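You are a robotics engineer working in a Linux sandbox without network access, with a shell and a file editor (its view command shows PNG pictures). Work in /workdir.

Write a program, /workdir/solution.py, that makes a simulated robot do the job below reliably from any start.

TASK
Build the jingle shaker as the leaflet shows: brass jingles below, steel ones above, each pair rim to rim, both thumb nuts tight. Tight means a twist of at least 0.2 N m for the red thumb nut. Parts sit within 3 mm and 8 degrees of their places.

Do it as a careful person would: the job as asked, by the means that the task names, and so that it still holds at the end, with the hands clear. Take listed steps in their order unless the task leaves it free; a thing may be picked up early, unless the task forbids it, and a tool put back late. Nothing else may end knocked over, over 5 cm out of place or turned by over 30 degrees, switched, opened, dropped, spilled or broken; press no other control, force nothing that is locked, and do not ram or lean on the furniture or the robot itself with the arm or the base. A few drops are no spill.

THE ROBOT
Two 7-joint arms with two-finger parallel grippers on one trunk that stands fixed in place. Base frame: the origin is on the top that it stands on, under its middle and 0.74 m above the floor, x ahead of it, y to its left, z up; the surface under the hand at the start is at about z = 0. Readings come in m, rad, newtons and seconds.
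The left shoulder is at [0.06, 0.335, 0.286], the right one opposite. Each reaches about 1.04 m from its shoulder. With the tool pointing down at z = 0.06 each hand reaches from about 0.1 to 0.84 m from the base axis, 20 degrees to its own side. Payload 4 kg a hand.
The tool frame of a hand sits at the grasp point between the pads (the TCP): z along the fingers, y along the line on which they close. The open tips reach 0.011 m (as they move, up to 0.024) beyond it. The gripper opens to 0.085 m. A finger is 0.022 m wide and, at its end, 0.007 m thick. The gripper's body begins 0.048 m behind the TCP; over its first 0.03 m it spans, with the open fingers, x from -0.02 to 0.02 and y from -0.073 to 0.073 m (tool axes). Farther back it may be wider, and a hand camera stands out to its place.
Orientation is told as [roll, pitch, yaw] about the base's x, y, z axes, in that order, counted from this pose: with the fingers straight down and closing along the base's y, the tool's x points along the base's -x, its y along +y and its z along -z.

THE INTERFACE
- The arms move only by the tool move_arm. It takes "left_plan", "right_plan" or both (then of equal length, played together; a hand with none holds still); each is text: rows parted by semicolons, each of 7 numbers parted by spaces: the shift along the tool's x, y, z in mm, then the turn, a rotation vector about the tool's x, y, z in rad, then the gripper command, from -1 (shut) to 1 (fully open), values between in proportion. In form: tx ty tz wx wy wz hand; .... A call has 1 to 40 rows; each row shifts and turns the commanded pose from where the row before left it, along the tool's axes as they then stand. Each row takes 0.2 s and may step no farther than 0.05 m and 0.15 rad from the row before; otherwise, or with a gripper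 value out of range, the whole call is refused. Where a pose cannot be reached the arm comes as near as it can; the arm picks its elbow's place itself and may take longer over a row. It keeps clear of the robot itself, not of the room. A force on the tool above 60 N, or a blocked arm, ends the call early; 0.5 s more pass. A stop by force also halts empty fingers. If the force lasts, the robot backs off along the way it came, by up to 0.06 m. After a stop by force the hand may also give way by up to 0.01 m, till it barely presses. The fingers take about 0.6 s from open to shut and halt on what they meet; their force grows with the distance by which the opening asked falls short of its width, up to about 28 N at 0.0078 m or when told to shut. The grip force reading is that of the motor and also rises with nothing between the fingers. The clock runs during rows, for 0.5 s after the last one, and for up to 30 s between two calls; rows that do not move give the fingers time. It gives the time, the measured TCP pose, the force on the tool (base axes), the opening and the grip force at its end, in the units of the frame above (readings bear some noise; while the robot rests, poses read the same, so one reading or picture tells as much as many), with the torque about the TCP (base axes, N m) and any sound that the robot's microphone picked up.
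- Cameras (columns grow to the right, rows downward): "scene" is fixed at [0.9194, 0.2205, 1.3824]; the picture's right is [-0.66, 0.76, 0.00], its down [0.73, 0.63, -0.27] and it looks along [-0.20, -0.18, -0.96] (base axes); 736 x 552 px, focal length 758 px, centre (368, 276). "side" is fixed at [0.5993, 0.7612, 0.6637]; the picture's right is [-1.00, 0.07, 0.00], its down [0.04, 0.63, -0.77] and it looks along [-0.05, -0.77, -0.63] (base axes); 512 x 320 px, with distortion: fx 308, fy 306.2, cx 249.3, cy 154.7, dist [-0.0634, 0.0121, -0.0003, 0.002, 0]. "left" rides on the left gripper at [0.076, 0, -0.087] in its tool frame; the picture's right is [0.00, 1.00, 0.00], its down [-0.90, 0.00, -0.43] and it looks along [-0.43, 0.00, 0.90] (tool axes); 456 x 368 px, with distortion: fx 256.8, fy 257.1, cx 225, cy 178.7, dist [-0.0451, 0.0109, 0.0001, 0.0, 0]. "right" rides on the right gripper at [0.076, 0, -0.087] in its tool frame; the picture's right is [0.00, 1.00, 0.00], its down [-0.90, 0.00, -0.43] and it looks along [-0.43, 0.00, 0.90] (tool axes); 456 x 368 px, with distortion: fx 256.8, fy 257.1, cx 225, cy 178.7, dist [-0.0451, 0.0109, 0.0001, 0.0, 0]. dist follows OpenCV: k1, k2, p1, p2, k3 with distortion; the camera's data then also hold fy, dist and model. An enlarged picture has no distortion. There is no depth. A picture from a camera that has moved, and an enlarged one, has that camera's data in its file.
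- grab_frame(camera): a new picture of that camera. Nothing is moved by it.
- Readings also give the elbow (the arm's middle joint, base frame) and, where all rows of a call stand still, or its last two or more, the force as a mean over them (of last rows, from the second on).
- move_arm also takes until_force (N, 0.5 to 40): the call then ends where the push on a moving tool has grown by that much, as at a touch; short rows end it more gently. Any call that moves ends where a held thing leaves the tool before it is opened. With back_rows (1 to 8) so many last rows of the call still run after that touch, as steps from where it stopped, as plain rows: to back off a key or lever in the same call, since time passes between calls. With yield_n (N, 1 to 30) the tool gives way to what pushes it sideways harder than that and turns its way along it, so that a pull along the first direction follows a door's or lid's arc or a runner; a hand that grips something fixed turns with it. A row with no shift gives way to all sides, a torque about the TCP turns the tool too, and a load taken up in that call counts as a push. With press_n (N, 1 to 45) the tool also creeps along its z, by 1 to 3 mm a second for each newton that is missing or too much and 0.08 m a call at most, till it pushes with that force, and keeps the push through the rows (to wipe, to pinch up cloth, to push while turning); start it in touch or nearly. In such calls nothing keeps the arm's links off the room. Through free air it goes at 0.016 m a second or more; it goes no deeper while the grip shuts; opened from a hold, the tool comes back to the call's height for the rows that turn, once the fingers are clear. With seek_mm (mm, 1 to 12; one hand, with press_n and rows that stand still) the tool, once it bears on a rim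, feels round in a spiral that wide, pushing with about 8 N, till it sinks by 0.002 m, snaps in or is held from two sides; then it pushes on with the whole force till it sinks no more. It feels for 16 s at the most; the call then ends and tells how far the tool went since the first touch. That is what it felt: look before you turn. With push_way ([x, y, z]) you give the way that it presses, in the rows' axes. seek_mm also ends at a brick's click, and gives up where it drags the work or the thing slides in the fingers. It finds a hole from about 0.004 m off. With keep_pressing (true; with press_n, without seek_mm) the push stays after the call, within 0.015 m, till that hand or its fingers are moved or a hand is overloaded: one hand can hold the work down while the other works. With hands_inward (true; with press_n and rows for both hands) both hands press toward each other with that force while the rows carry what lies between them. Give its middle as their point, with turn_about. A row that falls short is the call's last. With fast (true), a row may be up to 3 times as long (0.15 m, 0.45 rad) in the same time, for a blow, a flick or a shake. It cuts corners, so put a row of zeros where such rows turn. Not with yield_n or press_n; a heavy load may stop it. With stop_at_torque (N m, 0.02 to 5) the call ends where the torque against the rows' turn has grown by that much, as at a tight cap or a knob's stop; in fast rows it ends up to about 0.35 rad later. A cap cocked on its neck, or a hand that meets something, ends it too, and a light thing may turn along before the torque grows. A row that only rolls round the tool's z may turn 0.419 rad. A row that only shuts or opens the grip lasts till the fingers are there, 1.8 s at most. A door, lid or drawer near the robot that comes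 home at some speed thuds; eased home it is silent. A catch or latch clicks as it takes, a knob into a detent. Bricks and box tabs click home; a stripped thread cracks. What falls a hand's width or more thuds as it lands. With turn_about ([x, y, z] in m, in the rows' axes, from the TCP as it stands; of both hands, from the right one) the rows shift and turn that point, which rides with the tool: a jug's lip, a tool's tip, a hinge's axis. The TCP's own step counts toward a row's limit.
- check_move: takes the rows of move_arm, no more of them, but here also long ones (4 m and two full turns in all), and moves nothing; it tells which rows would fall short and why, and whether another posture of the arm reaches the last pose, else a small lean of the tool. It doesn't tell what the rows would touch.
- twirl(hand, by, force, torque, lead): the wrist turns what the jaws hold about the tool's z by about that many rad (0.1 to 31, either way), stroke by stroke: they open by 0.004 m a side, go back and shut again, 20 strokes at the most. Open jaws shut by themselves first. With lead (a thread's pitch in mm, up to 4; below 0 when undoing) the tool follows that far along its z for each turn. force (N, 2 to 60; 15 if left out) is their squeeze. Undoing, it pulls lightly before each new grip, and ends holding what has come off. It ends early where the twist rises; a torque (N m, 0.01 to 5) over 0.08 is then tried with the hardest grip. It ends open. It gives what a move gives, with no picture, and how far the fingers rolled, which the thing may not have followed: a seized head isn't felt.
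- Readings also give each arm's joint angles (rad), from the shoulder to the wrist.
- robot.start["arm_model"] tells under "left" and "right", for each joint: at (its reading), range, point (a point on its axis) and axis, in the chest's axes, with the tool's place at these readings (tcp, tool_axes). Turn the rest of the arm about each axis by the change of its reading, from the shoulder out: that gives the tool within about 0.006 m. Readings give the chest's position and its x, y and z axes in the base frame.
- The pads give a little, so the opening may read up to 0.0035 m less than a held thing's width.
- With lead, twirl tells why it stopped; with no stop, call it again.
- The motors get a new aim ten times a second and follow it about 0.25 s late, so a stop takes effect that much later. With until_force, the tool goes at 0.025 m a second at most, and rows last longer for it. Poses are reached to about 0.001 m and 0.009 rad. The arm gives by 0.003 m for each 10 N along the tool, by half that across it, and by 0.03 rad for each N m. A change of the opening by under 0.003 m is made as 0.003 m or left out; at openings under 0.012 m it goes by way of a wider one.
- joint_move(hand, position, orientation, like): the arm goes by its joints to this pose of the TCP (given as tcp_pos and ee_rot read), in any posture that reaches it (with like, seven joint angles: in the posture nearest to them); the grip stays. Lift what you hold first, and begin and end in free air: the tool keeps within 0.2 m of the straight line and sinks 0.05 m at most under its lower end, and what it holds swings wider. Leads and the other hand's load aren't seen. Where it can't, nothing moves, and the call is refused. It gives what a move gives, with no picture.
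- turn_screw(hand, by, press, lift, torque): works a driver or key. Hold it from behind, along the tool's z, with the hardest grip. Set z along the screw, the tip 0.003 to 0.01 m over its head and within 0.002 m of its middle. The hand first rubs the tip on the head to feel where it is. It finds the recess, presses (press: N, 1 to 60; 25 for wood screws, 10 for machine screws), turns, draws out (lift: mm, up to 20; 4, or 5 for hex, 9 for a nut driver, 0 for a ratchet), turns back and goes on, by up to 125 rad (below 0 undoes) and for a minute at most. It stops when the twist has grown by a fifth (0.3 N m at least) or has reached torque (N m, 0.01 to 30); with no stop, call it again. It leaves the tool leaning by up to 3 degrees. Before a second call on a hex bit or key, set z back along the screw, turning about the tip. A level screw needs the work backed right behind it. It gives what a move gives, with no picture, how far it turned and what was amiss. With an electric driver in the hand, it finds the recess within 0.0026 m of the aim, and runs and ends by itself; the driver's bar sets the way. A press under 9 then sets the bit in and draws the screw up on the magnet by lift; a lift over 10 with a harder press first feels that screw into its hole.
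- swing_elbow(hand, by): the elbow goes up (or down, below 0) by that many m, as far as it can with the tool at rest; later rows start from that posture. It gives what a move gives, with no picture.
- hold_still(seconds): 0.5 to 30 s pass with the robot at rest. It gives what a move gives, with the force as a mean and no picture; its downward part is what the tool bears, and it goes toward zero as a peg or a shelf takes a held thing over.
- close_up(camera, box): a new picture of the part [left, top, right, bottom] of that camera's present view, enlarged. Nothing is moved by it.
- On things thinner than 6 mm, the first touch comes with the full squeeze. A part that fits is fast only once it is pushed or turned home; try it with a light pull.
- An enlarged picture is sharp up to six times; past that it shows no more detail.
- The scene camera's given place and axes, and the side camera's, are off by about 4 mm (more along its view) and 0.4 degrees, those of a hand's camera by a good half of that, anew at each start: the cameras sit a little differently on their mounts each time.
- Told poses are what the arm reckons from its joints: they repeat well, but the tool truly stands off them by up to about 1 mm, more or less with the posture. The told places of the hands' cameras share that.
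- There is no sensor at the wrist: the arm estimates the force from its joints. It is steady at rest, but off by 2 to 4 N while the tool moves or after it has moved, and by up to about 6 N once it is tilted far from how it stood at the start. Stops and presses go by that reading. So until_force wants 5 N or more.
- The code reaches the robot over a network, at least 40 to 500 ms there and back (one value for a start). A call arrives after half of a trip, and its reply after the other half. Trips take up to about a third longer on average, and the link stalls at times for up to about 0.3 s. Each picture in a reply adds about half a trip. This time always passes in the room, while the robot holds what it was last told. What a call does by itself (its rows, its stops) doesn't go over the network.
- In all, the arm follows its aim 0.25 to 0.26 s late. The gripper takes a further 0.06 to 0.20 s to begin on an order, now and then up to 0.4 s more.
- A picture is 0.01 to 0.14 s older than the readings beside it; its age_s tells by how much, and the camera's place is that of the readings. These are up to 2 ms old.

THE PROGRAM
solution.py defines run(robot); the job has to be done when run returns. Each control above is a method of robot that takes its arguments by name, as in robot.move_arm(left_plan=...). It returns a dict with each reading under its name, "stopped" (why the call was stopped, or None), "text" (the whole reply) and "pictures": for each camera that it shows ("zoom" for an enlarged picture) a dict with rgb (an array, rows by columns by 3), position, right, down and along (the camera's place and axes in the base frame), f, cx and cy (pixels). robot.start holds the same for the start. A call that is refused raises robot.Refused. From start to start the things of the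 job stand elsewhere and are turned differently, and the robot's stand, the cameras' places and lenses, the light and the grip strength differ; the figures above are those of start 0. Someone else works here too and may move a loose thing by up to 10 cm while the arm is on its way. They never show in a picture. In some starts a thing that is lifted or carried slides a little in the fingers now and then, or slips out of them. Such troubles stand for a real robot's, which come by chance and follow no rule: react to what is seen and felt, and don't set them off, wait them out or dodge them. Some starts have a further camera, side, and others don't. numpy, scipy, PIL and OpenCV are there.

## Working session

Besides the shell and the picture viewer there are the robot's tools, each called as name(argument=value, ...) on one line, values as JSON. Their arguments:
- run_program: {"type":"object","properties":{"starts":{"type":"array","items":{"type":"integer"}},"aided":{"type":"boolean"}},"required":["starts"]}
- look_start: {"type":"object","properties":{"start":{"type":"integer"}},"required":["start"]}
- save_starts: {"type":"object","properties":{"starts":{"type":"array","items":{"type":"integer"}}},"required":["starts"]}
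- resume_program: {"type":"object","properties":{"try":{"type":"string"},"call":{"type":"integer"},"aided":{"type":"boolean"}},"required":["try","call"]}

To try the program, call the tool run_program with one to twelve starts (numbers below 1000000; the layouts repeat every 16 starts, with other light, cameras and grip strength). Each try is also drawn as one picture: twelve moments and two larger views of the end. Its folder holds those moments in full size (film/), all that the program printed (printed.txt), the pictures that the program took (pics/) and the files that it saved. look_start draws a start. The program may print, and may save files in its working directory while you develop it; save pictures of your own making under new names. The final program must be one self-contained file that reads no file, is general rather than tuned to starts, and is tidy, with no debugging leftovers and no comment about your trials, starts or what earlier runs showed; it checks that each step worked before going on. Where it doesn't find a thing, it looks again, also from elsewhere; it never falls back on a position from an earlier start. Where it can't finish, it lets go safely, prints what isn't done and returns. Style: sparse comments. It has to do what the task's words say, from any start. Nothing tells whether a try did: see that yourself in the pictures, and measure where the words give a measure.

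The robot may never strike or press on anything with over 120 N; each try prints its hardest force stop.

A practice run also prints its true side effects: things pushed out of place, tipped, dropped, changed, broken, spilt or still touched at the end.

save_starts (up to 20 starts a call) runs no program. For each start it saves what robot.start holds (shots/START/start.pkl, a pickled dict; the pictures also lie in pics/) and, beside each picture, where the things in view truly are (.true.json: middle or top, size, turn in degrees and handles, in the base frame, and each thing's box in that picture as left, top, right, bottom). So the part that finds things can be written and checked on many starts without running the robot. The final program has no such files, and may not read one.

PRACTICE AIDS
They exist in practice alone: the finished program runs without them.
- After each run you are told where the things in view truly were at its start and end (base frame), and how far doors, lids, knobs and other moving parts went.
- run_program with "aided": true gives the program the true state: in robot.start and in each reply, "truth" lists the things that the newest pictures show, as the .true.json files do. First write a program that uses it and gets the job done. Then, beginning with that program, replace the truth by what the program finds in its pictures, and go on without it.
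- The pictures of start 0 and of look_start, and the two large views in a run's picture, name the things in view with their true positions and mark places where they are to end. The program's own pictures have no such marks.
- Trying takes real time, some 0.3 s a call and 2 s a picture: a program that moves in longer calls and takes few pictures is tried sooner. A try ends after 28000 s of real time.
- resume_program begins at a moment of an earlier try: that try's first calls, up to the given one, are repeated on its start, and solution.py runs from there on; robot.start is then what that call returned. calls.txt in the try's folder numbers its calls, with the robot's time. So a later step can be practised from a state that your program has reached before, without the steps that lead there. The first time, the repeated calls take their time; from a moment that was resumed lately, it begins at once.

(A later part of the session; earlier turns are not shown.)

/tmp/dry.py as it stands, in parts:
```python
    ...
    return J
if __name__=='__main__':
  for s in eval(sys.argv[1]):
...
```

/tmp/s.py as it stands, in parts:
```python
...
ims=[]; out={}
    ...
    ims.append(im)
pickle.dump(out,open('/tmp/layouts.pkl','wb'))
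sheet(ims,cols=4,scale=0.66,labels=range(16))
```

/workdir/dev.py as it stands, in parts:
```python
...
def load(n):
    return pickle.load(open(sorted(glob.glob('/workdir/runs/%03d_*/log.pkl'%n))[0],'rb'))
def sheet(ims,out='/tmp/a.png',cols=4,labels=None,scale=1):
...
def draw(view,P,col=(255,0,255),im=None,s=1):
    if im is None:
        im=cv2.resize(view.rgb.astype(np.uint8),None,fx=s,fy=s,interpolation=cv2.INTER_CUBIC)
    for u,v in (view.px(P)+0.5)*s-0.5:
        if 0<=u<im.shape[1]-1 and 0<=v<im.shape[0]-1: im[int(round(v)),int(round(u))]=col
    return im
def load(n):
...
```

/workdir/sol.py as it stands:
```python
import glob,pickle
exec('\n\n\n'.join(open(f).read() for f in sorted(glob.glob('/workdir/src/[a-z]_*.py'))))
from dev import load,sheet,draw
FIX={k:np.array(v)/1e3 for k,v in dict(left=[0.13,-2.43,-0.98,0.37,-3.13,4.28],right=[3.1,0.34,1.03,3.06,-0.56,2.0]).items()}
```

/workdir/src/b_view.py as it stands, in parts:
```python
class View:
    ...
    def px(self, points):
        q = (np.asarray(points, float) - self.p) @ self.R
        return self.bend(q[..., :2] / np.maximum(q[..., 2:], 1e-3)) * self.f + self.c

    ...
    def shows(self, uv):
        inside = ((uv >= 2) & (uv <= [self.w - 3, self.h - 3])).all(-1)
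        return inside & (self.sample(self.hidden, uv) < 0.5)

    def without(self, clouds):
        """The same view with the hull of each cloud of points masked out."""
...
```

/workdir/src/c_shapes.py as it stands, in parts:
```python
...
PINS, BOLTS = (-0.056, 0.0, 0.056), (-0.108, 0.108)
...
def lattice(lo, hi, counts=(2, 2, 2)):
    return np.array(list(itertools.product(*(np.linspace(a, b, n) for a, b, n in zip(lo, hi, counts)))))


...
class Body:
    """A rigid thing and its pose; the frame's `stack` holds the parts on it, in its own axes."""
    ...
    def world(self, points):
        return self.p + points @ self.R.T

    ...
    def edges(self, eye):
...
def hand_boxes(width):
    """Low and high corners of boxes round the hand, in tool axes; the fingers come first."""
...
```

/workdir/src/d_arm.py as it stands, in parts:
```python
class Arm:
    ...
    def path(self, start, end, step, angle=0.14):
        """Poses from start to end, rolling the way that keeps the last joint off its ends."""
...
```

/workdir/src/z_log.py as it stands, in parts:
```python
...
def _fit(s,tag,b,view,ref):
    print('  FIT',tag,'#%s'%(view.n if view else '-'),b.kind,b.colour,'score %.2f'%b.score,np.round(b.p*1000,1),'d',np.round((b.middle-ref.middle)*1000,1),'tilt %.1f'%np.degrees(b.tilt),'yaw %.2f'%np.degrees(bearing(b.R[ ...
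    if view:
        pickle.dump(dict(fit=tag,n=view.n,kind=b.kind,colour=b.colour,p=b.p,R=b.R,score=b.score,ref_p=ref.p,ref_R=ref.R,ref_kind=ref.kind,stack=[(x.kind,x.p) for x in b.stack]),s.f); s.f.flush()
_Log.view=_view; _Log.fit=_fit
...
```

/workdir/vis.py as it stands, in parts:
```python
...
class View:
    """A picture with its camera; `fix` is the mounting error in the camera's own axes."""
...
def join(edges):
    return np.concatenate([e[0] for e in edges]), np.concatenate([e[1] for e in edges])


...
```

```bash
cd /workdir; cp /tmp/dry.py /tmp/layouts.pkl /tmp/s.py .; sed -i "s#/tmp/layouts.pkl#/workdir/layouts.pkl#" dry.py s.py
cat > ov.py <<'E'
# usage: python ov.py RUN "[n,...]" [cols] [scale] [raw]
import sys; sys.path.insert(0,'/workdir')
from sol import *
def getview(log,n):
    d=[d for d in log if d.get('n')==n and 'jpg' in d][0]
    v=View(dict(d,rgb=cv2.imdecode(d['jpg'],1)),d['mount']); v.d=d; v.n=n
    if 'tcp' in d:
        v=v.without([d['tcp']+lattice(lo-0.0004,hi+0.0004,(3,3,3))@d['R'].T for lo,hi in hand_boxes(d['w'])[:9]])
    return v
def getfits(log,n):
    out=[]
    for d in log:
        if d.get('n')==n and 'fit' in d:
            b=Body(d['kind'],d['p'],d['R'],d['colour']); b.score=d['score']; b.stack=[Body(k,p) for k,p in d['stack']]; b.tag=d['fit']
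            b.ref=Body(d['ref_kind'],d['ref_p'],d['ref_R'],d['colour']); b.ref.stack=b.stack; out.append(b)
    return out
def overlay(v,bodies,s=1):
    im=cv2.resize((v.rgb*(1-0.25*v.hidden[...,None])).astype(np.uint8),None,fx=s,fy=s,interpolation=cv2.INTER_CUBIC)
    for b in bodies:
        P=b.edges(v.p)[0]; im=draw(v,P[v.shows(v.px(P))],(255,0,255),im,s)
    return im
if __name__=='__main__':
    log=load(int(sys.argv[1])); ims=[];lab=[]
    for n in eval(sys.argv[2]):
        v=getview(log,n); f=getfits(log,n)
        ims.append(overlay(v,[] if 'raw' in sys.argv else f,456/v.w)); lab.append('#%d '%n+' '.join('%s %.2f'%(b.tag,b.score) for b in f))
    sheet(ims,cols=int(sys.argv[3]) if len(sys.argv)>3 else 4,labels=lab,scale=float(sys.argv[4]) if len(sys.argv)>4 else 1)
E
python ov.py 14 "[5,6,13,14,20,21,32,39,46,54,64,65]"; grep -n "before pick #5" -A14 runs/014_start0/printed.txt | cut -c1-200;  grep -n "before pick #13" -A14 runs/014_start0/printed.txt | cut -c1-200;  grep -n "before pick #20" -A14 runs/014_start0/printed.txt | cut -c1-200
```

```text
39:  FIT before pick #5 spacer black score 0.80 [623.3  75.9   8.5] d [-1.   0.8 -1.4] tilt 89.1 
40-    r 672.3 [0.5971 0.091  0.0552] e [-0.3 -0.  -0. ] [ 3  1 -2] F [ 2.1 -0.4 -0.1] Tz -0.15 w 0.0344 0.1 q [ 1.   1.2 -0.1  1.1  1.1  1.2 -2.1] ey -0.01  
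41-    r 674.3 [0.5978 0.0914 0.0248] e [ 0.4  0.4 -0.4] [ 3  1 -2] F [1.7 2.2 1. ] Tz -0.41 w 0.0344 0.1 q [ 1.   1.2 -0.   1.   1.1  1.2 -2.2] ey 0.00  
42-    r 676.0 [0.5976 0.0914 0.0246] e [ 0.2  0.4 -0.6] [-4 -5 -3] F [2.6 1.4 0.3] Tz -0.39 w 0.0196 28.0 q [ 1.   1.2 -0.   1.   1.1  1.2 -2.2] ey 0.00  
43-    r 677.5 [0.5976 0.0906 0.0449] e [ 0.2 -0.4 -0.3] [-3 -3 -2] F [ 4.  -0.3 -0.9] Tz -0.38 w 0.0196 28.3 q [ 1.   1.2 -0.   1.1  1.1  1.2 -2.1] ey -0.00  
44-  travel right [ 0.4788 -0.118   0.0857] cost 0.1 1
45-    r 682.7 [ 0.4779 -0.1177  0.0854] e [-0.9  0.3 -0.3] [-1  2 -1] F [-0.8  1.5 -0.5] Tz 0.22 w 0.0196 28.0 q [-0.   1.2 -0.7  1.1  0.1  1.6 -0.8] ey -0.35  
46-    r 683.8 [ 0.4789 -0.1175  0.0856] e [ 0.1  0.5 -0.1] [-1  0  0] F [-0.7  0.8 -0.4] Tz 0.1 w 0.0196 27.6 q [-0.   1.2 -0.7  1.1  0.1  1.6 -0.8] ey -0.35  
47-  FIT hold #6 spacer black score 0.31 [ 463.1 -111.7   73.2] d [-8.   2.8 20.7] tilt 42.5 
48-    r 685.3 [ 0.479  -0.1179  0.0658] e [0.2 0.1 0.1] [-1  0  0] F [-0.1  1.4 -0.6] Tz 0.27 w 0.0196 28.4 q [-0.   1.2 -0.7  1.1  0.1  1.5 -0.8] ey -0.35  
49-    r 687.0 [ 0.4785 -0.118   0.0563] e [-0.3  0.   0.3] [-1  0  0] F [-0.4  1.2 -0.8] Tz 0.25 w 0.0196 27.9 q [-0.   1.2 -0.7  1.1  0.2  1.5 -0.8] ey -0.35  
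50-    r 688.4 [ 0.4787 -0.1181  0.0555] e [-0.1 -0.1 -0.5] [-1  0  0] F [-0.4  1.9 -1.2] Tz 0.31 w 0.0288 0.1 q [-0.   1.2 -0.7  1.1  0.2  1.5 -0.8] ey -0.35  
51-    r 690.7 [ 0.4791 -0.1184  0.1421] e [ 0.3 -0.4  0.1] [-1  0  0] F [-0.5  1.  -1.8] Tz -0.05 w 0.0288 0.2 q [-0.   1.1 -0.7  1.1  0.1  1.7 -0.8] ey -0.35  
52-  travel right [ 0.4764 -0.1067  0.147 ] cost 0.0 1
53-    r 693.8 [ 0.4765 -0.1063  0.1473] e [0.1 0.4 0.3] [-2 -1  0] F [ 0.7 -0.3 -2.3] Tz -0.08 w 0.0288 0.1 q [ 0.   0.7 -0.8  1.6  0.6  1.  -0.6] ey -0.33  
95:  FIT before pick #13 spacer black score 0.85 [626.5  79.6   9.2] d [-0.4  0.  -0.4] tilt 89.8 
96-    r 765.9 [0.6043 0.0922 0.0579] e [ 0.2 -0.1  0.3] [-2 -4  0] F [ 3.  -0.8  0.9] Tz -0.02 w 0.0336 0.1 q [ 0.6  1.2 -0.7  1.   1.3  1.4  1.2] ey -0.10  
97-    r 768.1 [0.6041 0.0925 0.0278] e [-0.   0.2  0.2] [-1 -2  1] F [ 1.6 -1.3  0.1] Tz 0.02 w 0.0336 0.1 q [ 0.6  1.3 -0.7  1.   1.4  1.3  1.1] ey -0.10  
98-    r 769.8 [0.6041 0.0926 0.0279] e [-0.   0.3  0.3] [-1 -2  1] F [ 1.7 -0.9  0.3] Tz 0.01 w 0.0196 27.6 q [ 0.6  1.3 -0.7  1.   1.4  1.3  1.1] ey -0.10  
99-    r 771.2 [0.6038 0.0923 0.048 ] e [-0.3 -0.   0.4] [-1 -2  1] F [ 2.9  1.3 -0.5] Tz -0.39 w 0.0196 27.7 q [ 0.6  1.2 -0.8  1.   1.3  1.4  1.1] ey -0.10  
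100-  travel right [ 0.6711 -0.0481  0.0817] cost 0.2 1
101-    r 777.3 [ 0.6717 -0.0481  0.0814] e [ 0.6  0.  -0.3] [ 4  0 -4] F [-0.5 -0.5  0. ] Tz 0.04 w 0.0196 27.5 q [-0.3  1.6 -1.4  0.9  0.5  1.2  1.5] ey -0.47  
102-    r 778.4 [ 0.6715 -0.0481  0.0816] e [ 0.4  0.  -0.1] [ 2 -1 -3] F [-1.  -0.3 -0.8] Tz 0.0 w 0.0196 27.3 q [-0.3  1.6 -1.4  0.9  0.5  1.2  1.5] ey -0.47  
103-  FIT hold #14 spacer black score 0.52 [668.  -31.6  60.1] d [-0.3  1.9  4.7] tilt 16.6 
104-    r 780.2 [ 0.6706 -0.0395  0.0613] e [ 0.4  0.2 -0.1] [-4  4  3] F [-0.3  0.3 -1.3] Tz -0.16 w 0.0196 27.9 q [-0.2  1.5 -1.3  0.9  0.6  1.2  1.3] ey -0.42  
105-    r 781.9 [ 0.6704 -0.0395  0.0516] e [ 0.2  0.2 -0.1] [-2  4  3] F [-1.1  1.2  1. ] Tz -0.16 w 0.0196 27.4 q [-0.2  1.5 -1.3  0.9  0.6  1.2  1.3] ey -0.43  
106-    r 783.4 [ 0.6704 -0.0395  0.0516] e [ 0.2  0.2 -0.1] [-2  4  3] F [-1.2  1.4  1. ] Tz -0.15 w 0.0288 0.0 q [-0.2  1.5 -1.3  0.9  0.6  1.2  1.3] ey -0.43  
107-    r 785.6 [ 0.6703 -0.0394  0.143 ] e [0.1 0.3 0.5] [-1  3  2] F [-0.3 -0.1 -1. ] Tz -0.17 w 0.0288 0.0 q [-0.2  1.4 -1.3  0.8  0.6  1.3  1.3] ey -0.42  
108-Setback: the spacer is out of reach
109-    l 788.7 [0.3293 0.3898 0.3606] e [ 0.   0.  -0.1] [0 0 0] F [-0.8  1.4  0.7] Tz -0.06 w 0.0364 0.1 q [ 0.4 -0.1  0.5  1.8  0.1  1.5 -0.1] ey 0.35  
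150:  FIT before pick #20 spacer black score 0.88 [626.7  81.7  11.2] d [-0.5  1.8  1.2] tilt 90.0 
151-    r 863.0 [0.6013 0.0979 0.056 ] e [0.3 1.2 0.6] [2 0 3] F [ 2.5 -0.4  0.4] Tz -0.2 w 0.0344 0.1 q [-1.8 -1.4 -2.1  1.  -0.2  0.9 -1.4] ey 0.08  
152-    r 865.2 [0.6012 0.0968 0.0253] e [ 0.2  0.1 -0.1] [2 0 1] F [ 3.1 -1.4 -0.3] Tz -0.04 w 0.0344 0.0 q [-1.8 -1.4 -2.1  1.  -0.2  0.9 -1.5] ey 0.08  {'the right forearm leant on something, up to
153-    r 866.7 [0.6012 0.0967 0.0254] e [0.2 0.  0. ] [2 0 0] F [ 2.9 -1.4 -0.2] Tz -0.04 w 0.0199 28.0 q [-1.8 -1.4 -2.1  1.  -0.2  0.9 -1.5] ey 0.08  {'the right forearm leant on something, up to 5
154-    r 868.1 [0.6008 0.0966 0.0453] e [-0.2 -0.1 -0.1] [2 0 1] F [ 2.9  0.1 -3.1] Tz -0.45 w 0.0199 0.9 q [-1.8 -1.4 -2.1  1.  -0.2  0.9 -1.4] ey 0.08  {'the right forearm leant on something, up to
155-  travel right [ 0.4759 -0.117   0.0858] cost 0.1 1
156-    r 873.4 [ 0.4756 -0.1166  0.0858] e [-0.3  0.4  0. ] [-3  4  0] F [ 1.5 -0.4  0. ] Tz 0.04 w 0.0199 27.3 q [-2.7 -1.1 -2.6  1.1 -0.7  1.8 -0.2] ey -0.16  
157-    r 874.5 [ 0.4754 -0.1166  0.0856] e [-0.5  0.4 -0.2] [-3  4  2] F [ 1.2 -0.1 -0.6] Tz 0.06 w 0.0199 28.1 q [-2.7 -1.1 -2.6  1.1 -0.7  1.8 -0.2] ey -0.16  
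158-  FIT hold #21 spacer black score 0.23 [ 461.5 -111.9   55.6] d [-0.7  0.3 -0.3] tilt 1.5 
159-    r 875.9 [ 0.476  -0.1162  0.0652] e [ 0.1  0.8 -0.6] [4 1 1] F [-0.2 -0.3 -0.7] Tz 0.0 w 0.0199 28.2 q [-2.7 -1.1 -2.6  1.1 -0.7  1.7 -0.2] ey -0.15  
160-    r 877.6 [ 0.476  -0.1169  0.0561] e [0.1 0.1 0. ] [4 1 1] F [ 0.7  0.9 -0.7] Tz 0.15 w 0.0199 27.9 q [-2.7 -1.1 -2.6  1.1 -0.7  1.7 -0.2] ey -0.15  
161-    r 879.2 [ 0.4761 -0.117   0.0561] e [0.2 0.  0. ] [4 1 1] F [ 0.6  0.7 -0.6] Tz 0.13 w 0.0288 0.1 q [-2.7 -1.1 -2.6  1.1 -0.7  1.7 -0.2] ey -0.15  
162-    r 881.5 [ 0.4764 -0.1173  0.1421] e [ 0.5 -0.3  0.1] [ 2 -1  2] F [ 0.2 -0.1 -3. ] Tz -0.03 w 0.0288 0.1 q [-2.7 -1.  -2.6  1.1 -0.7  1.8 -0.2] ey -0.16  
163-  travel right [ 0.4767 -0.1063  0.147 ] cost 0.0 1
164-    r 884.6 [ 0.4769 -0.1065  0.1474] e [ 0.2 -0.2  0.4] [-3  1 -3] F [ 2.3 -0.9  0.5] Tz -0.06 w 0.0288 0.1 q [-2.3 -0.6 -2.4  1.6 -0.5  1.   0.4] ey -0.12  
```

View /tmp/a.png

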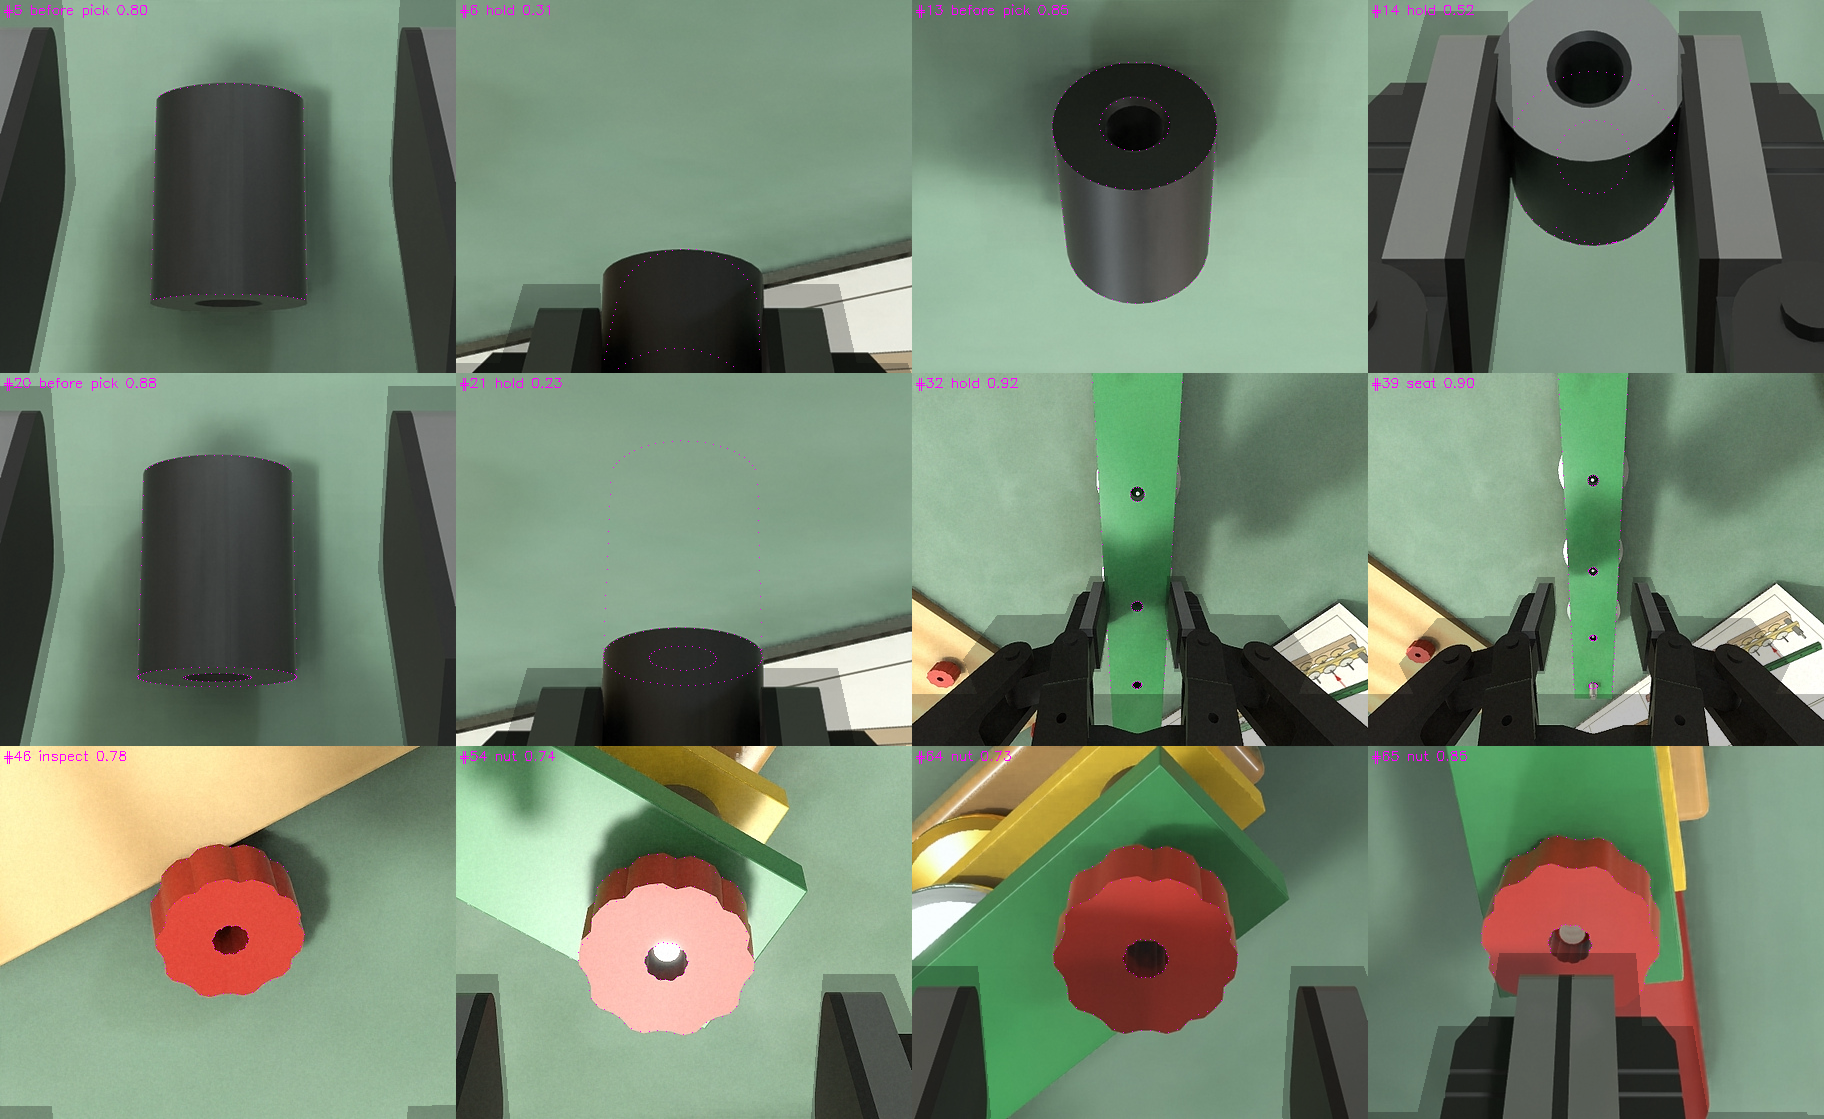

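View /workdir/runs/014_start0/film.png

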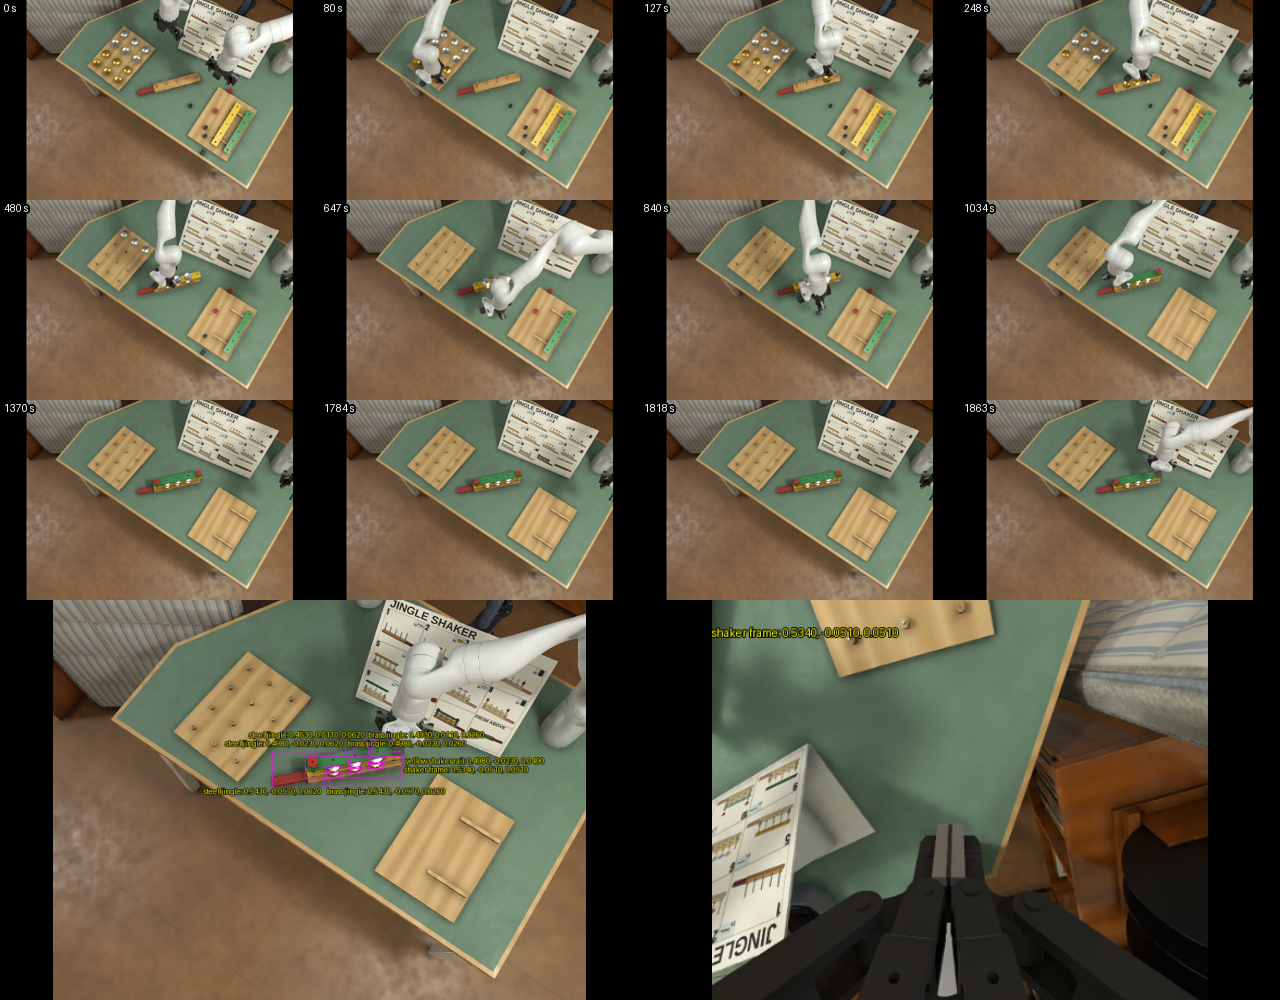

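```bash
cd /workdir; grep -n "FIT post #31" -A42 runs/014_start0/printed.txt | cut -c1-260; python - <<'E'
from ov import *
log=load(14)
for n in (30,32,33,35,36,38,39):
    for b in getfits(log,n):
        if b.kind=='rail': print(n,b.p*1000,np.degrees(b.R[2,:2]),np.degrees(b.ref.R[2,:2]), [np.round(b.world(s*X)*1000,1) for s in BOLTS])
E
grep -n "FIT nut #53" -A32 runs/014_start0/printed.txt | cut -c1-300; grep -n "FIT nut #64" -A30 runs/014_start0/printed.txt | cut -c1-300
```

```text
211:  FIT post #31 frame None score 0.78 [496.5 -24.8   0. ] d [-0.1 -1.2  0. ] tilt 0.0 yaw -33.60
212-    l 934.3 [ 0.4957 -0.0247  0.176 ] e [-0.7  0.6  0.3] [ 2 -3 -6] F [ 1.4  0.8 -0.2] Tz -0.15 w 0.0319 27.8 q [ 0.8  0.7  0.3  1.3 -0.2  1.2  0.1] ey 0.13  
213-    l 936.2 [ 0.4958 -0.0253  0.1282] e [-0.6 -0.   0. ] [ 1 -2  2] F [-0.6  1.8  0.1] Tz -0.07 w 0.0319 28.2 q [ 0.8  0.8  0.3  1.3 -0.2  1.1  0.1] ey 0.12  
214-    l 937.2 [ 0.4959 -0.0254  0.1286] e [-0.5 -0.1  0.4] [ 1 -2  2] F [-0.9  1.7  0.4] Tz -0.07 w 0.0319 28.0 q [ 0.8  0.8  0.3  1.3 -0.2  1.1  0.1] ey 0.12  
215-    l 938.3 [ 0.4958 -0.0254  0.1285] e [-0.6 -0.1  0.3] [ 1 -2  2] F [-0.9  1.9  0.3] Tz -0.05 w 0.0319 28.3 q [ 0.8  0.8  0.3  1.3 -0.2  1.1  0.1] ey 0.12  
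216-    l 939.4 [ 0.4958 -0.0254  0.1285] e [-0.6 -0.1  0.3] [ 1 -2  2] F [-1.  2.  0.] Tz -0.07 w 0.0319 28.3 q [ 0.8  0.8  0.3  1.3 -0.2  1.1  0.1] ey 0.12  
217-    l 940.5 [ 0.4958 -0.0254  0.1285] e [-0.6 -0.1  0.3] [ 1 -2  2] F [-0.9  2.   0.4] Tz -0.08 w 0.0319 27.1 q [ 0.8  0.8  0.3  1.3 -0.2  1.1  0.1] ey 0.12  
218-    l 943.7 [ 0.4972 -0.0252  0.1093] e [0.8 0.1 3.1] [4 1 0] F [-1.5  1.8  7.4] Tz -0.02 w 0.0319 27.9 q [ 0.8  0.8  0.3  1.4 -0.2  1.   0.1] ey 0.11  
219-  FIT hold #32 rail green score 0.92 [496.8 -24.8  95.1] d [-0.6  0.   0. ] tilt 2.6 yaw 146.61
220-NOT ON True 0.0005 0.0421
221-    l 945.5 [ 0.4962 -0.0247  0.1465] e [-0.2  0.6 -0.2] [ 2 -1  2] F [-0.7  0.   0.1] Tz -0.16 w 0.0319 28.1 q [ 0.8  0.7  0.3  1.3 -0.2  1.1  0.1] ey 0.12  
222-  travel left [ 0.5546 -0.0094  0.187 ] cost 0.0 1
223-    l 946.9 [ 0.5549 -0.0093  0.1876] e [0.3 0.1 0.6] [-3  1 -3] F [0.8 0.7 1.4] Tz 0.02 w 0.0319 28.3 q [ 0.7  0.8  0.3  1.1 -0.2  1.2  0.1] ey 0.14  
224-    l 948.0 [ 0.5545 -0.0094  0.1876] e [-0.1  0.   0.6] [-3  2 -5] F [0.7 0.8 1.3] Tz 0.02 w 0.0319 27.8 q [ 0.7  0.8  0.3  1.1 -0.2  1.2  0.1] ey 0.14  
225-  FIT sight_frame #33 frame None score 0.81 [496.6 -24.4   0. ] d [ 0.1  0.4 -0. ] tilt 0.0 yaw -33.83
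226-  FIT hold #33 rail green score 0.91 [555.2  -9.3 173.1] d [ 0.5  0.1 -0.3] tilt 0.2 yaw 146.13
227-  FIT post #34 frame None score 0.83 [496.7 -24.4   0. ] d [ 0.1  0.5 -0. ] tilt 0.0 yaw -33.76
228-    l 950.0 [ 0.4957 -0.024   0.1868] e [-0.3  0.5 -0.4] [ 0  1 -2] F [-0.4  0.4 -1. ] Tz 0.02 w 0.0319 27.8 q [ 0.8  0.7  0.3  1.3 -0.2  1.1  0.1] ey 0.14  
229-    l 952.1 [ 0.4962 -0.0243  0.1282] e [ 0.2  0.2 -0.3] [-2  1 -1] F [-1.   1.2  0.4] Tz 0.12 w 0.0319 27.9 q [ 0.8  0.7  0.3  1.4 -0.2  1.   0.1] ey 0.12  
230-    l 953.1 [ 0.4962 -0.0243  0.128 ] e [ 0.2  0.2 -0.5] [-2  1 -2] F [-1.   1.2  0.2] Tz 0.1 w 0.0319 27.8 q [ 0.8  0.7  0.3  1.4 -0.2  1.   0.1] ey 0.12  
231-    l 954.2 [ 0.4963 -0.0243  0.128 ] e [ 0.3  0.2 -0.5] [-2  1  0] F [-1.2  1.1  0.4] Tz 0.11 w 0.0319 27.9 q [ 0.8  0.7  0.3  1.4 -0.2  1.   0.1] ey 0.12  
232-    l 955.2 [ 0.4963 -0.0243  0.128 ] e [ 0.3  0.2 -0.5] [-2  1  0] F [-0.8  1.1  0.4] Tz 0.11 w 0.0319 27.9 q [ 0.8  0.7  0.3  1.4 -0.2  1.   0.1] ey 0.12  
233-    l 956.3 [ 0.4963 -0.0243  0.128 ] e [ 0.3  0.2 -0.5] [-2  1  0] F [-1.   1.3  0.6] Tz 0.11 w 0.0319 28.4 q [ 0.8  0.7  0.3  1.4 -0.2  1.   0.1] ey 0.12  
234-    l 959.5 [ 0.4962 -0.0248  0.1091] e [ 0.2 -0.3  2.6] [-4 -1 -2] F [-2.4  2.6  4.8] Tz 0.03 w 0.0319 27.8 q [ 0.8  0.8  0.3  1.4 -0.2  0.9  0.1] ey 0.12  
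235-  FIT hold #35 rail green score 0.93 [496.2 -24.7  95. ] d [-0.5 -0.1  0.5] tilt 2.5 yaw 146.23
236-NOT ON True 0.0008 0.0397
237-    l 961.2 [ 0.4961 -0.0245  0.1476] e [0.1 0.  0.4] [-2  1 -2] F [ 0.1 -0.4 -0.5] Tz -0.12 w 0.0319 27.5 q [ 0.8  0.7  0.3  1.4 -0.2  1.   0.1] ey 0.13  
238-  travel left [ 0.5553 -0.0097  0.1773] cost 0.0 1
239-    l 962.7 [ 0.5553 -0.0097  0.1771] e [-0.   0.  -0.2] [ 0 -1 -2] F [-0.5  1.2 -1. ] Tz -0.13 w 0.0319 28.3 q [ 0.7  0.8  0.3  1.1 -0.2  1.3  0.1] ey 0.13  
240-    l 963.9 [ 0.5552 -0.0098  0.1773] e [-0.1 -0.1  0. ] [ 0 -1 -2] F [-0.7  1.4 -1. ] Tz -0.13 w 0.0319 27.4 q [ 0.7  0.8  0.3  1.1 -0.2  1.3  0.1] ey 0.13  
241-  FIT sight_frame #36 frame None score 0.81 [496.9 -24.4   0. ] d [ 0.2 -0.  -0. ] tilt 0.0 yaw -33.78
242-  FIT hold #36 rail green score 0.90 [555.3  -9.3 163.3] d [ 0.6 -0.   0.1] tilt 0.2 yaw 146.07
243-  FIT post #37 frame None score 0.83 [496.9 -24.4   0. ] d [ 0.2 -0.   0. ] tilt 0.0 yaw -33.81
244-    l 966.0 [ 0.4952 -0.0257  0.1772] e [-0.8 -0.5 -0.1] [-1 -4 -2] F [-0.1  1.6 -0.5] Tz -0.04 w 0.0319 27.6 q [ 0.9  0.7  0.3  1.3 -0.2  1.2  0.1] ey 0.13  
245-    l 967.8 [ 0.4954 -0.0251  0.1276] e [-0.6  0.1 -0.4] [-3 -2 -2] F [ 0.5  0.7 -0.8] Tz 0.03 w 0.0319 27.8 q [ 0.8  0.8  0.3  1.3 -0.2  1.1  0.1] ey 0.12  
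246-    l 968.9 [ 0.4954 -0.0252  0.128 ] e [-0.6 -0.   0. ] [-3 -2 -2] F [ 0.3  0.4 -0.8] Tz 0.03 w 0.0319 27.7 q [ 0.8  0.8  0.3  1.3 -0.2  1.1  0.1] ey 0.12  
247-    l 969.9 [ 0.4954 -0.0252  0.1279] e [-0.6 -0.  -0.1] [-3 -2 -2] F [ 0.3  0.6 -0.6] Tz 0.03 w 0.0319 27.8 q [ 0.8  0.8  0.3  1.3 -0.2  1.1  0.1] ey 0.12  
248-    l 971.0 [ 0.497  -0.0253  0.1276] e [ 1.  -0.1 -0.4] [3 3 0] F [-0.5 -0.3  0.3] Tz -0.08 w 0.0319 28.0 q [ 0.8  0.8  0.3  1.3 -0.2  1.1  0.1] ey 0.11  
249-    l 972.0 [ 0.4969 -0.0254  0.1277] e [ 0.9 -0.2 -0.3] [ 3  3 -2] F [-0.4 -0.1  0.3] Tz -0.08 w 0.0319 27.9 q [ 0.8  0.8  0.3  1.3 -0.2  1.1  0.1] ey 0.11  
250-    l 975.1 [ 0.4961 -0.0248  0.1056] e [ 0.1  0.4 -0.4] [ 3  3 -2] F [-0.9  0.8  1.1] Tz 0.05 w 0.0319 26.8 q [ 0.8  0.8  0.3  1.4 -0.2  1.   0.1] ey 0.11  
251-  FIT hold #38 rail green score 0.90 [496.1 -24.1  91.4] d [-0.1  0.  -0.2] tilt 0.4 yaw 146.15
252-    l 976.4 [ 0.4964 -0.0247  0.1044] e [ 0.4  0.5 -0.1] [ 3  3 -2] F [-1.1  1.4  1.1] Tz 0.02 w 0.0319 28.1 q [ 0.8  0.8  0.3  1.4 -0.2  1.   0.1] ey 0.11  
253-    l 977.9 [ 0.4964 -0.0247  0.1044] e [ 0.4  0.5 -0.1] [ 3  3 -2] F [-1.   1.2  1.5] Tz 0.01 w 0.0417 0.0 q [ 0.8  0.8  0.3  1.4 -0.2  1.   0.1] ey 0.11  
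30 [554.6116  -8.1168 161.4257] [ 0.0635 -0.132 ] [-0.     -0.1146] [array([644.2, -68.4, 161.3]), array([465. ,  52.1, 161.5])]
32 [496.8324 -24.7922  95.1228] [ 2.5887 -0.0393] [ 0.1781 -0.1315] [array([586.9, -84.2,  90.2]), array([406.8,  34.6, 100. ])]
33 [555.1705  -9.255  173.0754] [0.0432 0.1537] [0.0109 0.1866] [array([644.8, -69.4, 173. ]), array([465.5,  50.9, 173.2])]
35 [496.2314 -24.6928  95.0243] [-2.4464  0.3951] [-0.186   0.1533] [array([585.9, -84.7,  99.6]), array([406.5,  35.3,  90.4])]
36 [555.3458  -9.2735 163.3201] [-0.2072  0.0614] [-0.0408 -0.0062] [array([645. , -69.5, 163.7]), array([465.7,  51. , 162.9])]
38 [496.1363 -24.1358  91.4202] [0.3724 0.134 ] [ 0.2512 -0.0529] [array([585.8, -84.3,  90.7]), array([406.4,  36. ,  92.1])]
39 [496.261  -24.3013  89.6977] [-0.3356 -2.6528] [0. 0.] [array([406.5,  35.8,  90.3]), array([586. , -84.4,  89.1])]
334:  FIT nut #53 nut red score 0.73 [407.   35.6 110.8] d [-0.2 -0.6 -1. ] tilt 1.0 
335-    l 1060.5 [0.4068 0.0353 0.1393] e [-0.2 -0.3 -0.1] [ 2 -5  2] F [-1.4  0.5  1.1] Tz 0.09 w 0.0395 0.0 q [ 0.8  0.5  0.1  1.7 -0.1  0.9 -0. ] ey 0.18  
336-    l 1062.1 [0.4065 0.0354 0.1246] e [-0.5 -0.2  0.2] [ 2 -5  2] F [-1.1  1.3  0.6] Tz 0.04 w 0.0395 0.0 q [ 0.8  0.6  0.1  1.8 -0.1  0.8 -0. ] ey 0.18  
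337-    l 1084.2 [0.4065 0.0354 0.1246] e 0 0 F [-1.1  1.3  0.6] Tz 0.04 w 0.0395 0.0 q [ 0.8  0.6  0.1  1.8 -0.1  0.8 -0. ] ey 0.18  {'fingers rolled': 6.004, 'strokes': 3}
338- [0.4067, 0.0351, 0.1235] [2.5, 0.3, -0.4]
339-    l 1085.1 [0.4067 0.0351 0.1235] e [-0.3 -0.5  0. ] [0 0 0] F [-0.4  1.3  1.2] Tz 0.03 w 0.0409 0.0 q [ 0.2  0.7 -0.8  1.7  0.6  1.   2.2] ey 0.28  
340-    l 1116.8 [0.4067 0.0351 0.1235] e 0 0 F [-0.4  1.3  1.2] Tz 0.03 w 0.0409 0.0 q [ 0.2  0.7 -0.8  1.7  0.6  1.   2.2] ey 0.28  {'fingers rolled': 6.004, 'strokes': 3}
341- [0.4072, 0.036, 0.1224] [1.6, 0.7, -1.4]
342-    l 1117.6 [0.4072 0.036  0.1225] e [0.2 0.4 0.1] [0 0 0] F [-0.2  0.5  0.6] Tz 0.04 w 0.0409 0.0 q [ 0.2  0.7 -0.8  1.7  0.6  1.   1.9] ey 0.28  
343-    l 1149.1 [0.4072 0.036  0.1225] e 0 0 F [-0.2  0.5  0.6] Tz 0.04 w 0.0409 0.0 q [ 0.2  0.7 -0.8  1.7  0.6  1.   1.9] ey 0.28  {'fingers rolled': 6.004, 'strokes': 3}
344- [0.4071, 0.0357, 0.1216] [2.5, -0.3, -1.2]
345-    l 1150.0 [0.4071 0.0357 0.1217] e [0.1 0.1 0.1] [ 0 -1  0] F [0.4 1.6 1. ] Tz -0.08 w 0.0409 0.1 q [ 0.3  0.7 -0.7  1.7  0.6  0.9  1.7] ey 0.27  
346-    l 1182.2 [0.4071 0.0357 0.1217] e 0 0 F [0.4 1.6 1. ] Tz -0.08 w 0.0409 0.1 q [ 0.3  0.7 -0.7  1.7  0.6  0.9  1.7] ey 0.27  {'fingers rolled': 6.004, 'strokes': 4}
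347- [0.4073, 0.0358, 0.1209] [2.7, -1.1, -0.8]
348-    l 1183.0 [0.4073 0.0358 0.121 ] e [0.3 0.2 0.1] [-1 -3 -1] F [-0.2  1.8  0.6] Tz 0.05 w 0.0409 0.1 q [ 0.3  0.7 -0.6  1.7  0.5  0.9  1.4] ey 0.26  
349-    l 1215.0 [0.4073 0.0358 0.121 ] e 0 0 F [-0.2  1.8  0.6] Tz 0.05 w 0.0409 0.1 q [ 0.3  0.7 -0.6  1.7  0.5  0.9  1.4] ey 0.26  {'fingers rolled': 6.004, 'strokes': 4}
350- [0.407, 0.0362, 0.1201] [2.7, -0.7, -0.5]
351-    l 1215.8 [0.407  0.0361 0.1202] e [0.  0.5 0.1] [0 0 0] F [-0.5  0.7  1.3] Tz -0.01 w 0.0409 0.1 q [ 0.3  0.6 -0.6  1.8  0.5  0.9  1.2] ey 0.26  
352-    l 1247.9 [0.407  0.0361 0.1202] e 0 0 F [-0.5  0.7  1.3] Tz -0.01 w 0.0409 0.1 q [ 0.3  0.6 -0.6  1.8  0.5  0.9  1.2] ey 0.26  {'fingers rolled': 6.004, 'strokes': 4}
353- [0.4072, 0.0367, 0.1199] [2.2, -0.7, -0.2]
354-    l 1248.8 [0.407  0.0353 0.12  ] e [ 0.  -0.3  0.1] [0 0 0] F [-0.2  0.2  1.5] Tz -0.09 w 0.0409 0.1 q [ 0.4  0.6 -0.5  1.8  0.4  0.8  1. ] ey 0.25  
355-    l 1278.1 [0.407  0.0353 0.12  ] e 0 0 F [-0.2  0.2  1.5] Tz -0.09 w 0.0409 0.1 q [ 0.4  0.6 -0.5  1.8  0.4  0.8  1. ] ey 0.25  {'fingers rolled': 2.566, 'strokes': 4}
356-est position: [0.0, -0.0001, 0.2859]
357-chest axes: [[1.0, 0.0, 0.0], [0.0, 1.0, 0.0], [0.0, 0.0, 1.0]]
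358-fingers rolled: 2.566
359-strokes: 4
360-stopped: it turns too hard, or the strokes slip, at about 0.38 N m [0.4093, 0.037, 0.1211] [1.2, -0.7, -1.0]
361-    l 1279.4 [0.4095 0.0371 0.1401] e [ 0.2  0.1 -0. ] [0 1 0] F [ 0.3  0.6 -0.2] Tz -0.11 w 0.0409 0.1 q [ 0.4  0.6 -0.4  1.7  0.3  0.9  0.7] ey 0.25  
362-    l 1280.5 [0.4095 0.0372 0.1555] e [0.1 0.1 0.4] [0 0 0] F [ 0.5  1.  -0.7] Tz -0.14 w 0.0409 0.1 q [ 0.4  0.5 -0.4  1.7  0.3  0.9  0.7] ey 0.25  
363-  FIT nut #54 nut red score 0.74 [410.2  39.7 105.4] d [ 2.9  3.6 -5.5] tilt 0.0 
364-    r 1282.7 [ 0.5889 -0.0806  0.1289] e [-0.   0.1  0.1] [ 1 -1  5] F [ 1.8 -0.3 -1.2] Tz -0.21 w 0.0356 0.1 q [-2.5 -1.  -2.5  0.9 -0.4  1.5  0.8] ey -0.09  
365-    r 1283.8 [ 0.5889 -0.0802  0.1419] e [-0.   0.5  0.4] [ 1 -1  5] F [ 2.3  2.7 -1.6] Tz -0.25 w 0.0356 0.2 q [-2.5 -1.  -2.5  0.9 -0.4  1.5  0.8] ey -0.09  
366-Setback: the nut is not tight
449:  FIT nut #64 nut red score 0.73 [586.5 -85.2 112. ] d [ 0.  -0.9 -0.7] tilt 1.1 
450-    r 1444.6 [ 0.5865 -0.0853  0.1405] e [-0.  -0.1 -0.1] [ 0  0 -1] F [2.  1.3 0.1] Tz -0.15 w 0.0395 0.1 q [-2.4 -0.9 -2.3  1.2 -0.7  1.3  0.2] ey -0.08  
451-    r 1446.4 [ 0.5871 -0.0858  0.1258] e [ 0.6 -0.6  0.2] [ 0  0 -1] F [0.4 2.3 0.3] Tz -0.08 w 0.0395 0.0 q [-2.4 -0.9 -2.3  1.2 -0.7  1.3  0.2] ey -0.08  
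452-    r 1483.6 [ 0.5871 -0.0858  0.1258] e 0 0 F [0.4 2.3 0.3] Tz -0.08 w 0.0395 0.0 q [-2.4 -0.9 -2.3  1.2 -0.7  1.3  0.2] ey -0.08  {'fingers rolled': 6.004, 'strokes': 3}
453- [0.5779, -0.0903, 0.1268] [2.0, -0.1, 0.6]
454-    r 1484.6 [ 0.5866 -0.0858  0.1268] e [ 0.1 -0.6  0. ] [0 1 0] F [ 0.3 -0.2  0.8] Tz -0.07 w 0.0403 0.1 q [-2.3 -1.  -2.2  1.2 -0.8  1.3  0.6] ey -0.07  
455-    r 1526.3 [ 0.5866 -0.0858  0.1268] e 0 0 F [ 0.3 -0.2  0.8] Tz -0.07 w 0.0403 0.1 q [-2.3 -1.  -2.2  1.2 -0.8  1.3  0.6] ey -0.07  {'fingers rolled': 6.004, 'strokes': 5}
456- [0.5902, -0.0789, 0.1284] [-1.5, 2.1, 1.3]
457-    r 1527.4 [ 0.5867 -0.0855  0.1283] e [ 0.2 -0.3 -0.1] [ 1 -2  0] F [ 3.3  3.1 -0.7] Tz -0.07 w 0.0403 0.2 q [-2.3 -1.  -2.   1.2 -0.9  1.4  0.8] ey -0.04  
458-    r 1584.4 [ 0.5867 -0.0855  0.1283] e 0 0 F [ 3.3  3.1 -0.7] Tz -0.07 w 0.0403 0.2 q [-2.3 -1.  -2.   1.2 -0.9  1.4  0.8] ey -0.04  {'fingers rolled': 6.004, 'strokes': 6}
459- [0.5852, -0.0865, 0.128] [0.5, 1.0, 1.3]
460-    r 1585.2 [ 0.5865 -0.0851  0.1281] e [-0.   0.1  0.1] [0 2 0] F [ 2.3 -1.4 -1.4] Tz 0.01 w 0.0395 0.0 q [-2.5 -0.9 -2.5  1.2 -0.5  1.2  2.9] ey -0.11  
461-    r 1623.4 [ 0.5865 -0.0851  0.1281] e 0 0 F [ 2.3 -1.4 -1.4] Tz 0.01 w 0.0395 0.0 q [-2.5 -0.9 -2.5  1.2 -0.5  1.2  2.9] ey -0.11  {'fingers rolled': 6.004, 'strokes': 5}
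462- [0.5865, -0.0864, 0.127] [-1.0, 0.5, 0.3]
463-    r 1624.2 [ 0.5857 -0.0856  0.1268] e [-0.8 -0.4 -0.2] [0 0 0] F [2.  1.6 1.4] Tz -0.18 w 0.04 0.1 q [-2.4 -0.9 -2.4  1.2 -0.6  1.3  2.2] ey -0.09  
464-    r 1663.0 [ 0.5857 -0.0856  0.1268] e 0 0 F [2.  1.6 1.4] Tz -0.18 w 0.04 0.1 q [-2.4 -0.9 -2.4  1.2 -0.6  1.3  2.2] ey -0.09  {'fingers rolled': 6.004, 'strokes': 5}
465- [0.5844, -0.0878, 0.126] [-1.4, 1.7, -0.5]
466-    r 1663.9 [ 0.5868 -0.0861  0.1258] e [ 0.3 -0.9 -0.2] [0 0 0] F [ 1.1 -0.1 -0.2] Tz -0.09 w 0.0409 0.1 q [-2.4 -1.  -2.2  1.2 -0.7  1.4  1.5] ey -0.07  
467-    r 1710.4 [ 0.5868 -0.0861  0.1258] e 0 0 F [ 1.1 -0.1 -0.2] Tz -0.09 w 0.0409 0.1 q [-2.4 -1.  -2.2  1.2 -0.7  1.4  1.5] ey -0.07  {'fingers rolled': 6.004, 'strokes': 5}
468- [0.5848, -0.0877, 0.1258] [-0.5, 2.2, 1.8]
469-    r 1711.2 [ 0.5867 -0.0856  0.126 ] e [ 0.2 -0.4  0.2] [0 0 0] F [1.2 0.3 0.2] Tz -0.11 w 0.0409 0.0 q [-2.4 -1.  -2.3  1.1 -0.7  1.4  1.8] ey -0.08  
470-    r 1749.1 [ 0.5867 -0.0856  0.126 ] e 0 0 F [1.2 0.3 0.2] Tz -0.11 w 0.0409 0.0 q [-2.4 -1.  -2.3  1.1 -0.7  1.4  1.8] ey -0.08  {'fingers rolled': 2.566, 'strokes': 3}
471-bow: [0.3159, -0.1218, 0.5481]
472-chest position: [0.0, -0.0001, 0.2859]
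473-chest axes: [[1.0, 0.0, 0.0], [0.0, 1.0, 0.0], [0.0, 0.0, 1.0]]
474-fingers rolled: 2.566
475-strokes: 3
476-stopped: the grip shut on nothing [0.5864, -0.0855, 0.1302] [0.6, 2.0, 0.5]
477-    r 1750.2 [ 0.5862 -0.0859  0.1414] e [-0.2 -0.4 -0.3] [-1 -1  0] F [ 1.4  2.6 -0.6] Tz -0.09 w 0.0 23.2 q [-2.5 -0.9 -2.6  1.1 -0.4  1.3  2.2] ey -0.12  
478-    r 1751.3 [ 0.5864 -0.0854  0.1564] e [ 0.1  0.3 -0.2] [-1 -1  0] F [ 1.2  1.2 -0.8] Tz -0.17 w 0.0 22.8 q [-2.5 -0.9 -2.6  1.1 -0.4  1.4  2.2] ey -0.12  
479-  FIT nut #65 nut red score 0.85 [584.3 -88.2 106.4] d [-2.4 -3.9 -5.6] tilt 0.7 
```

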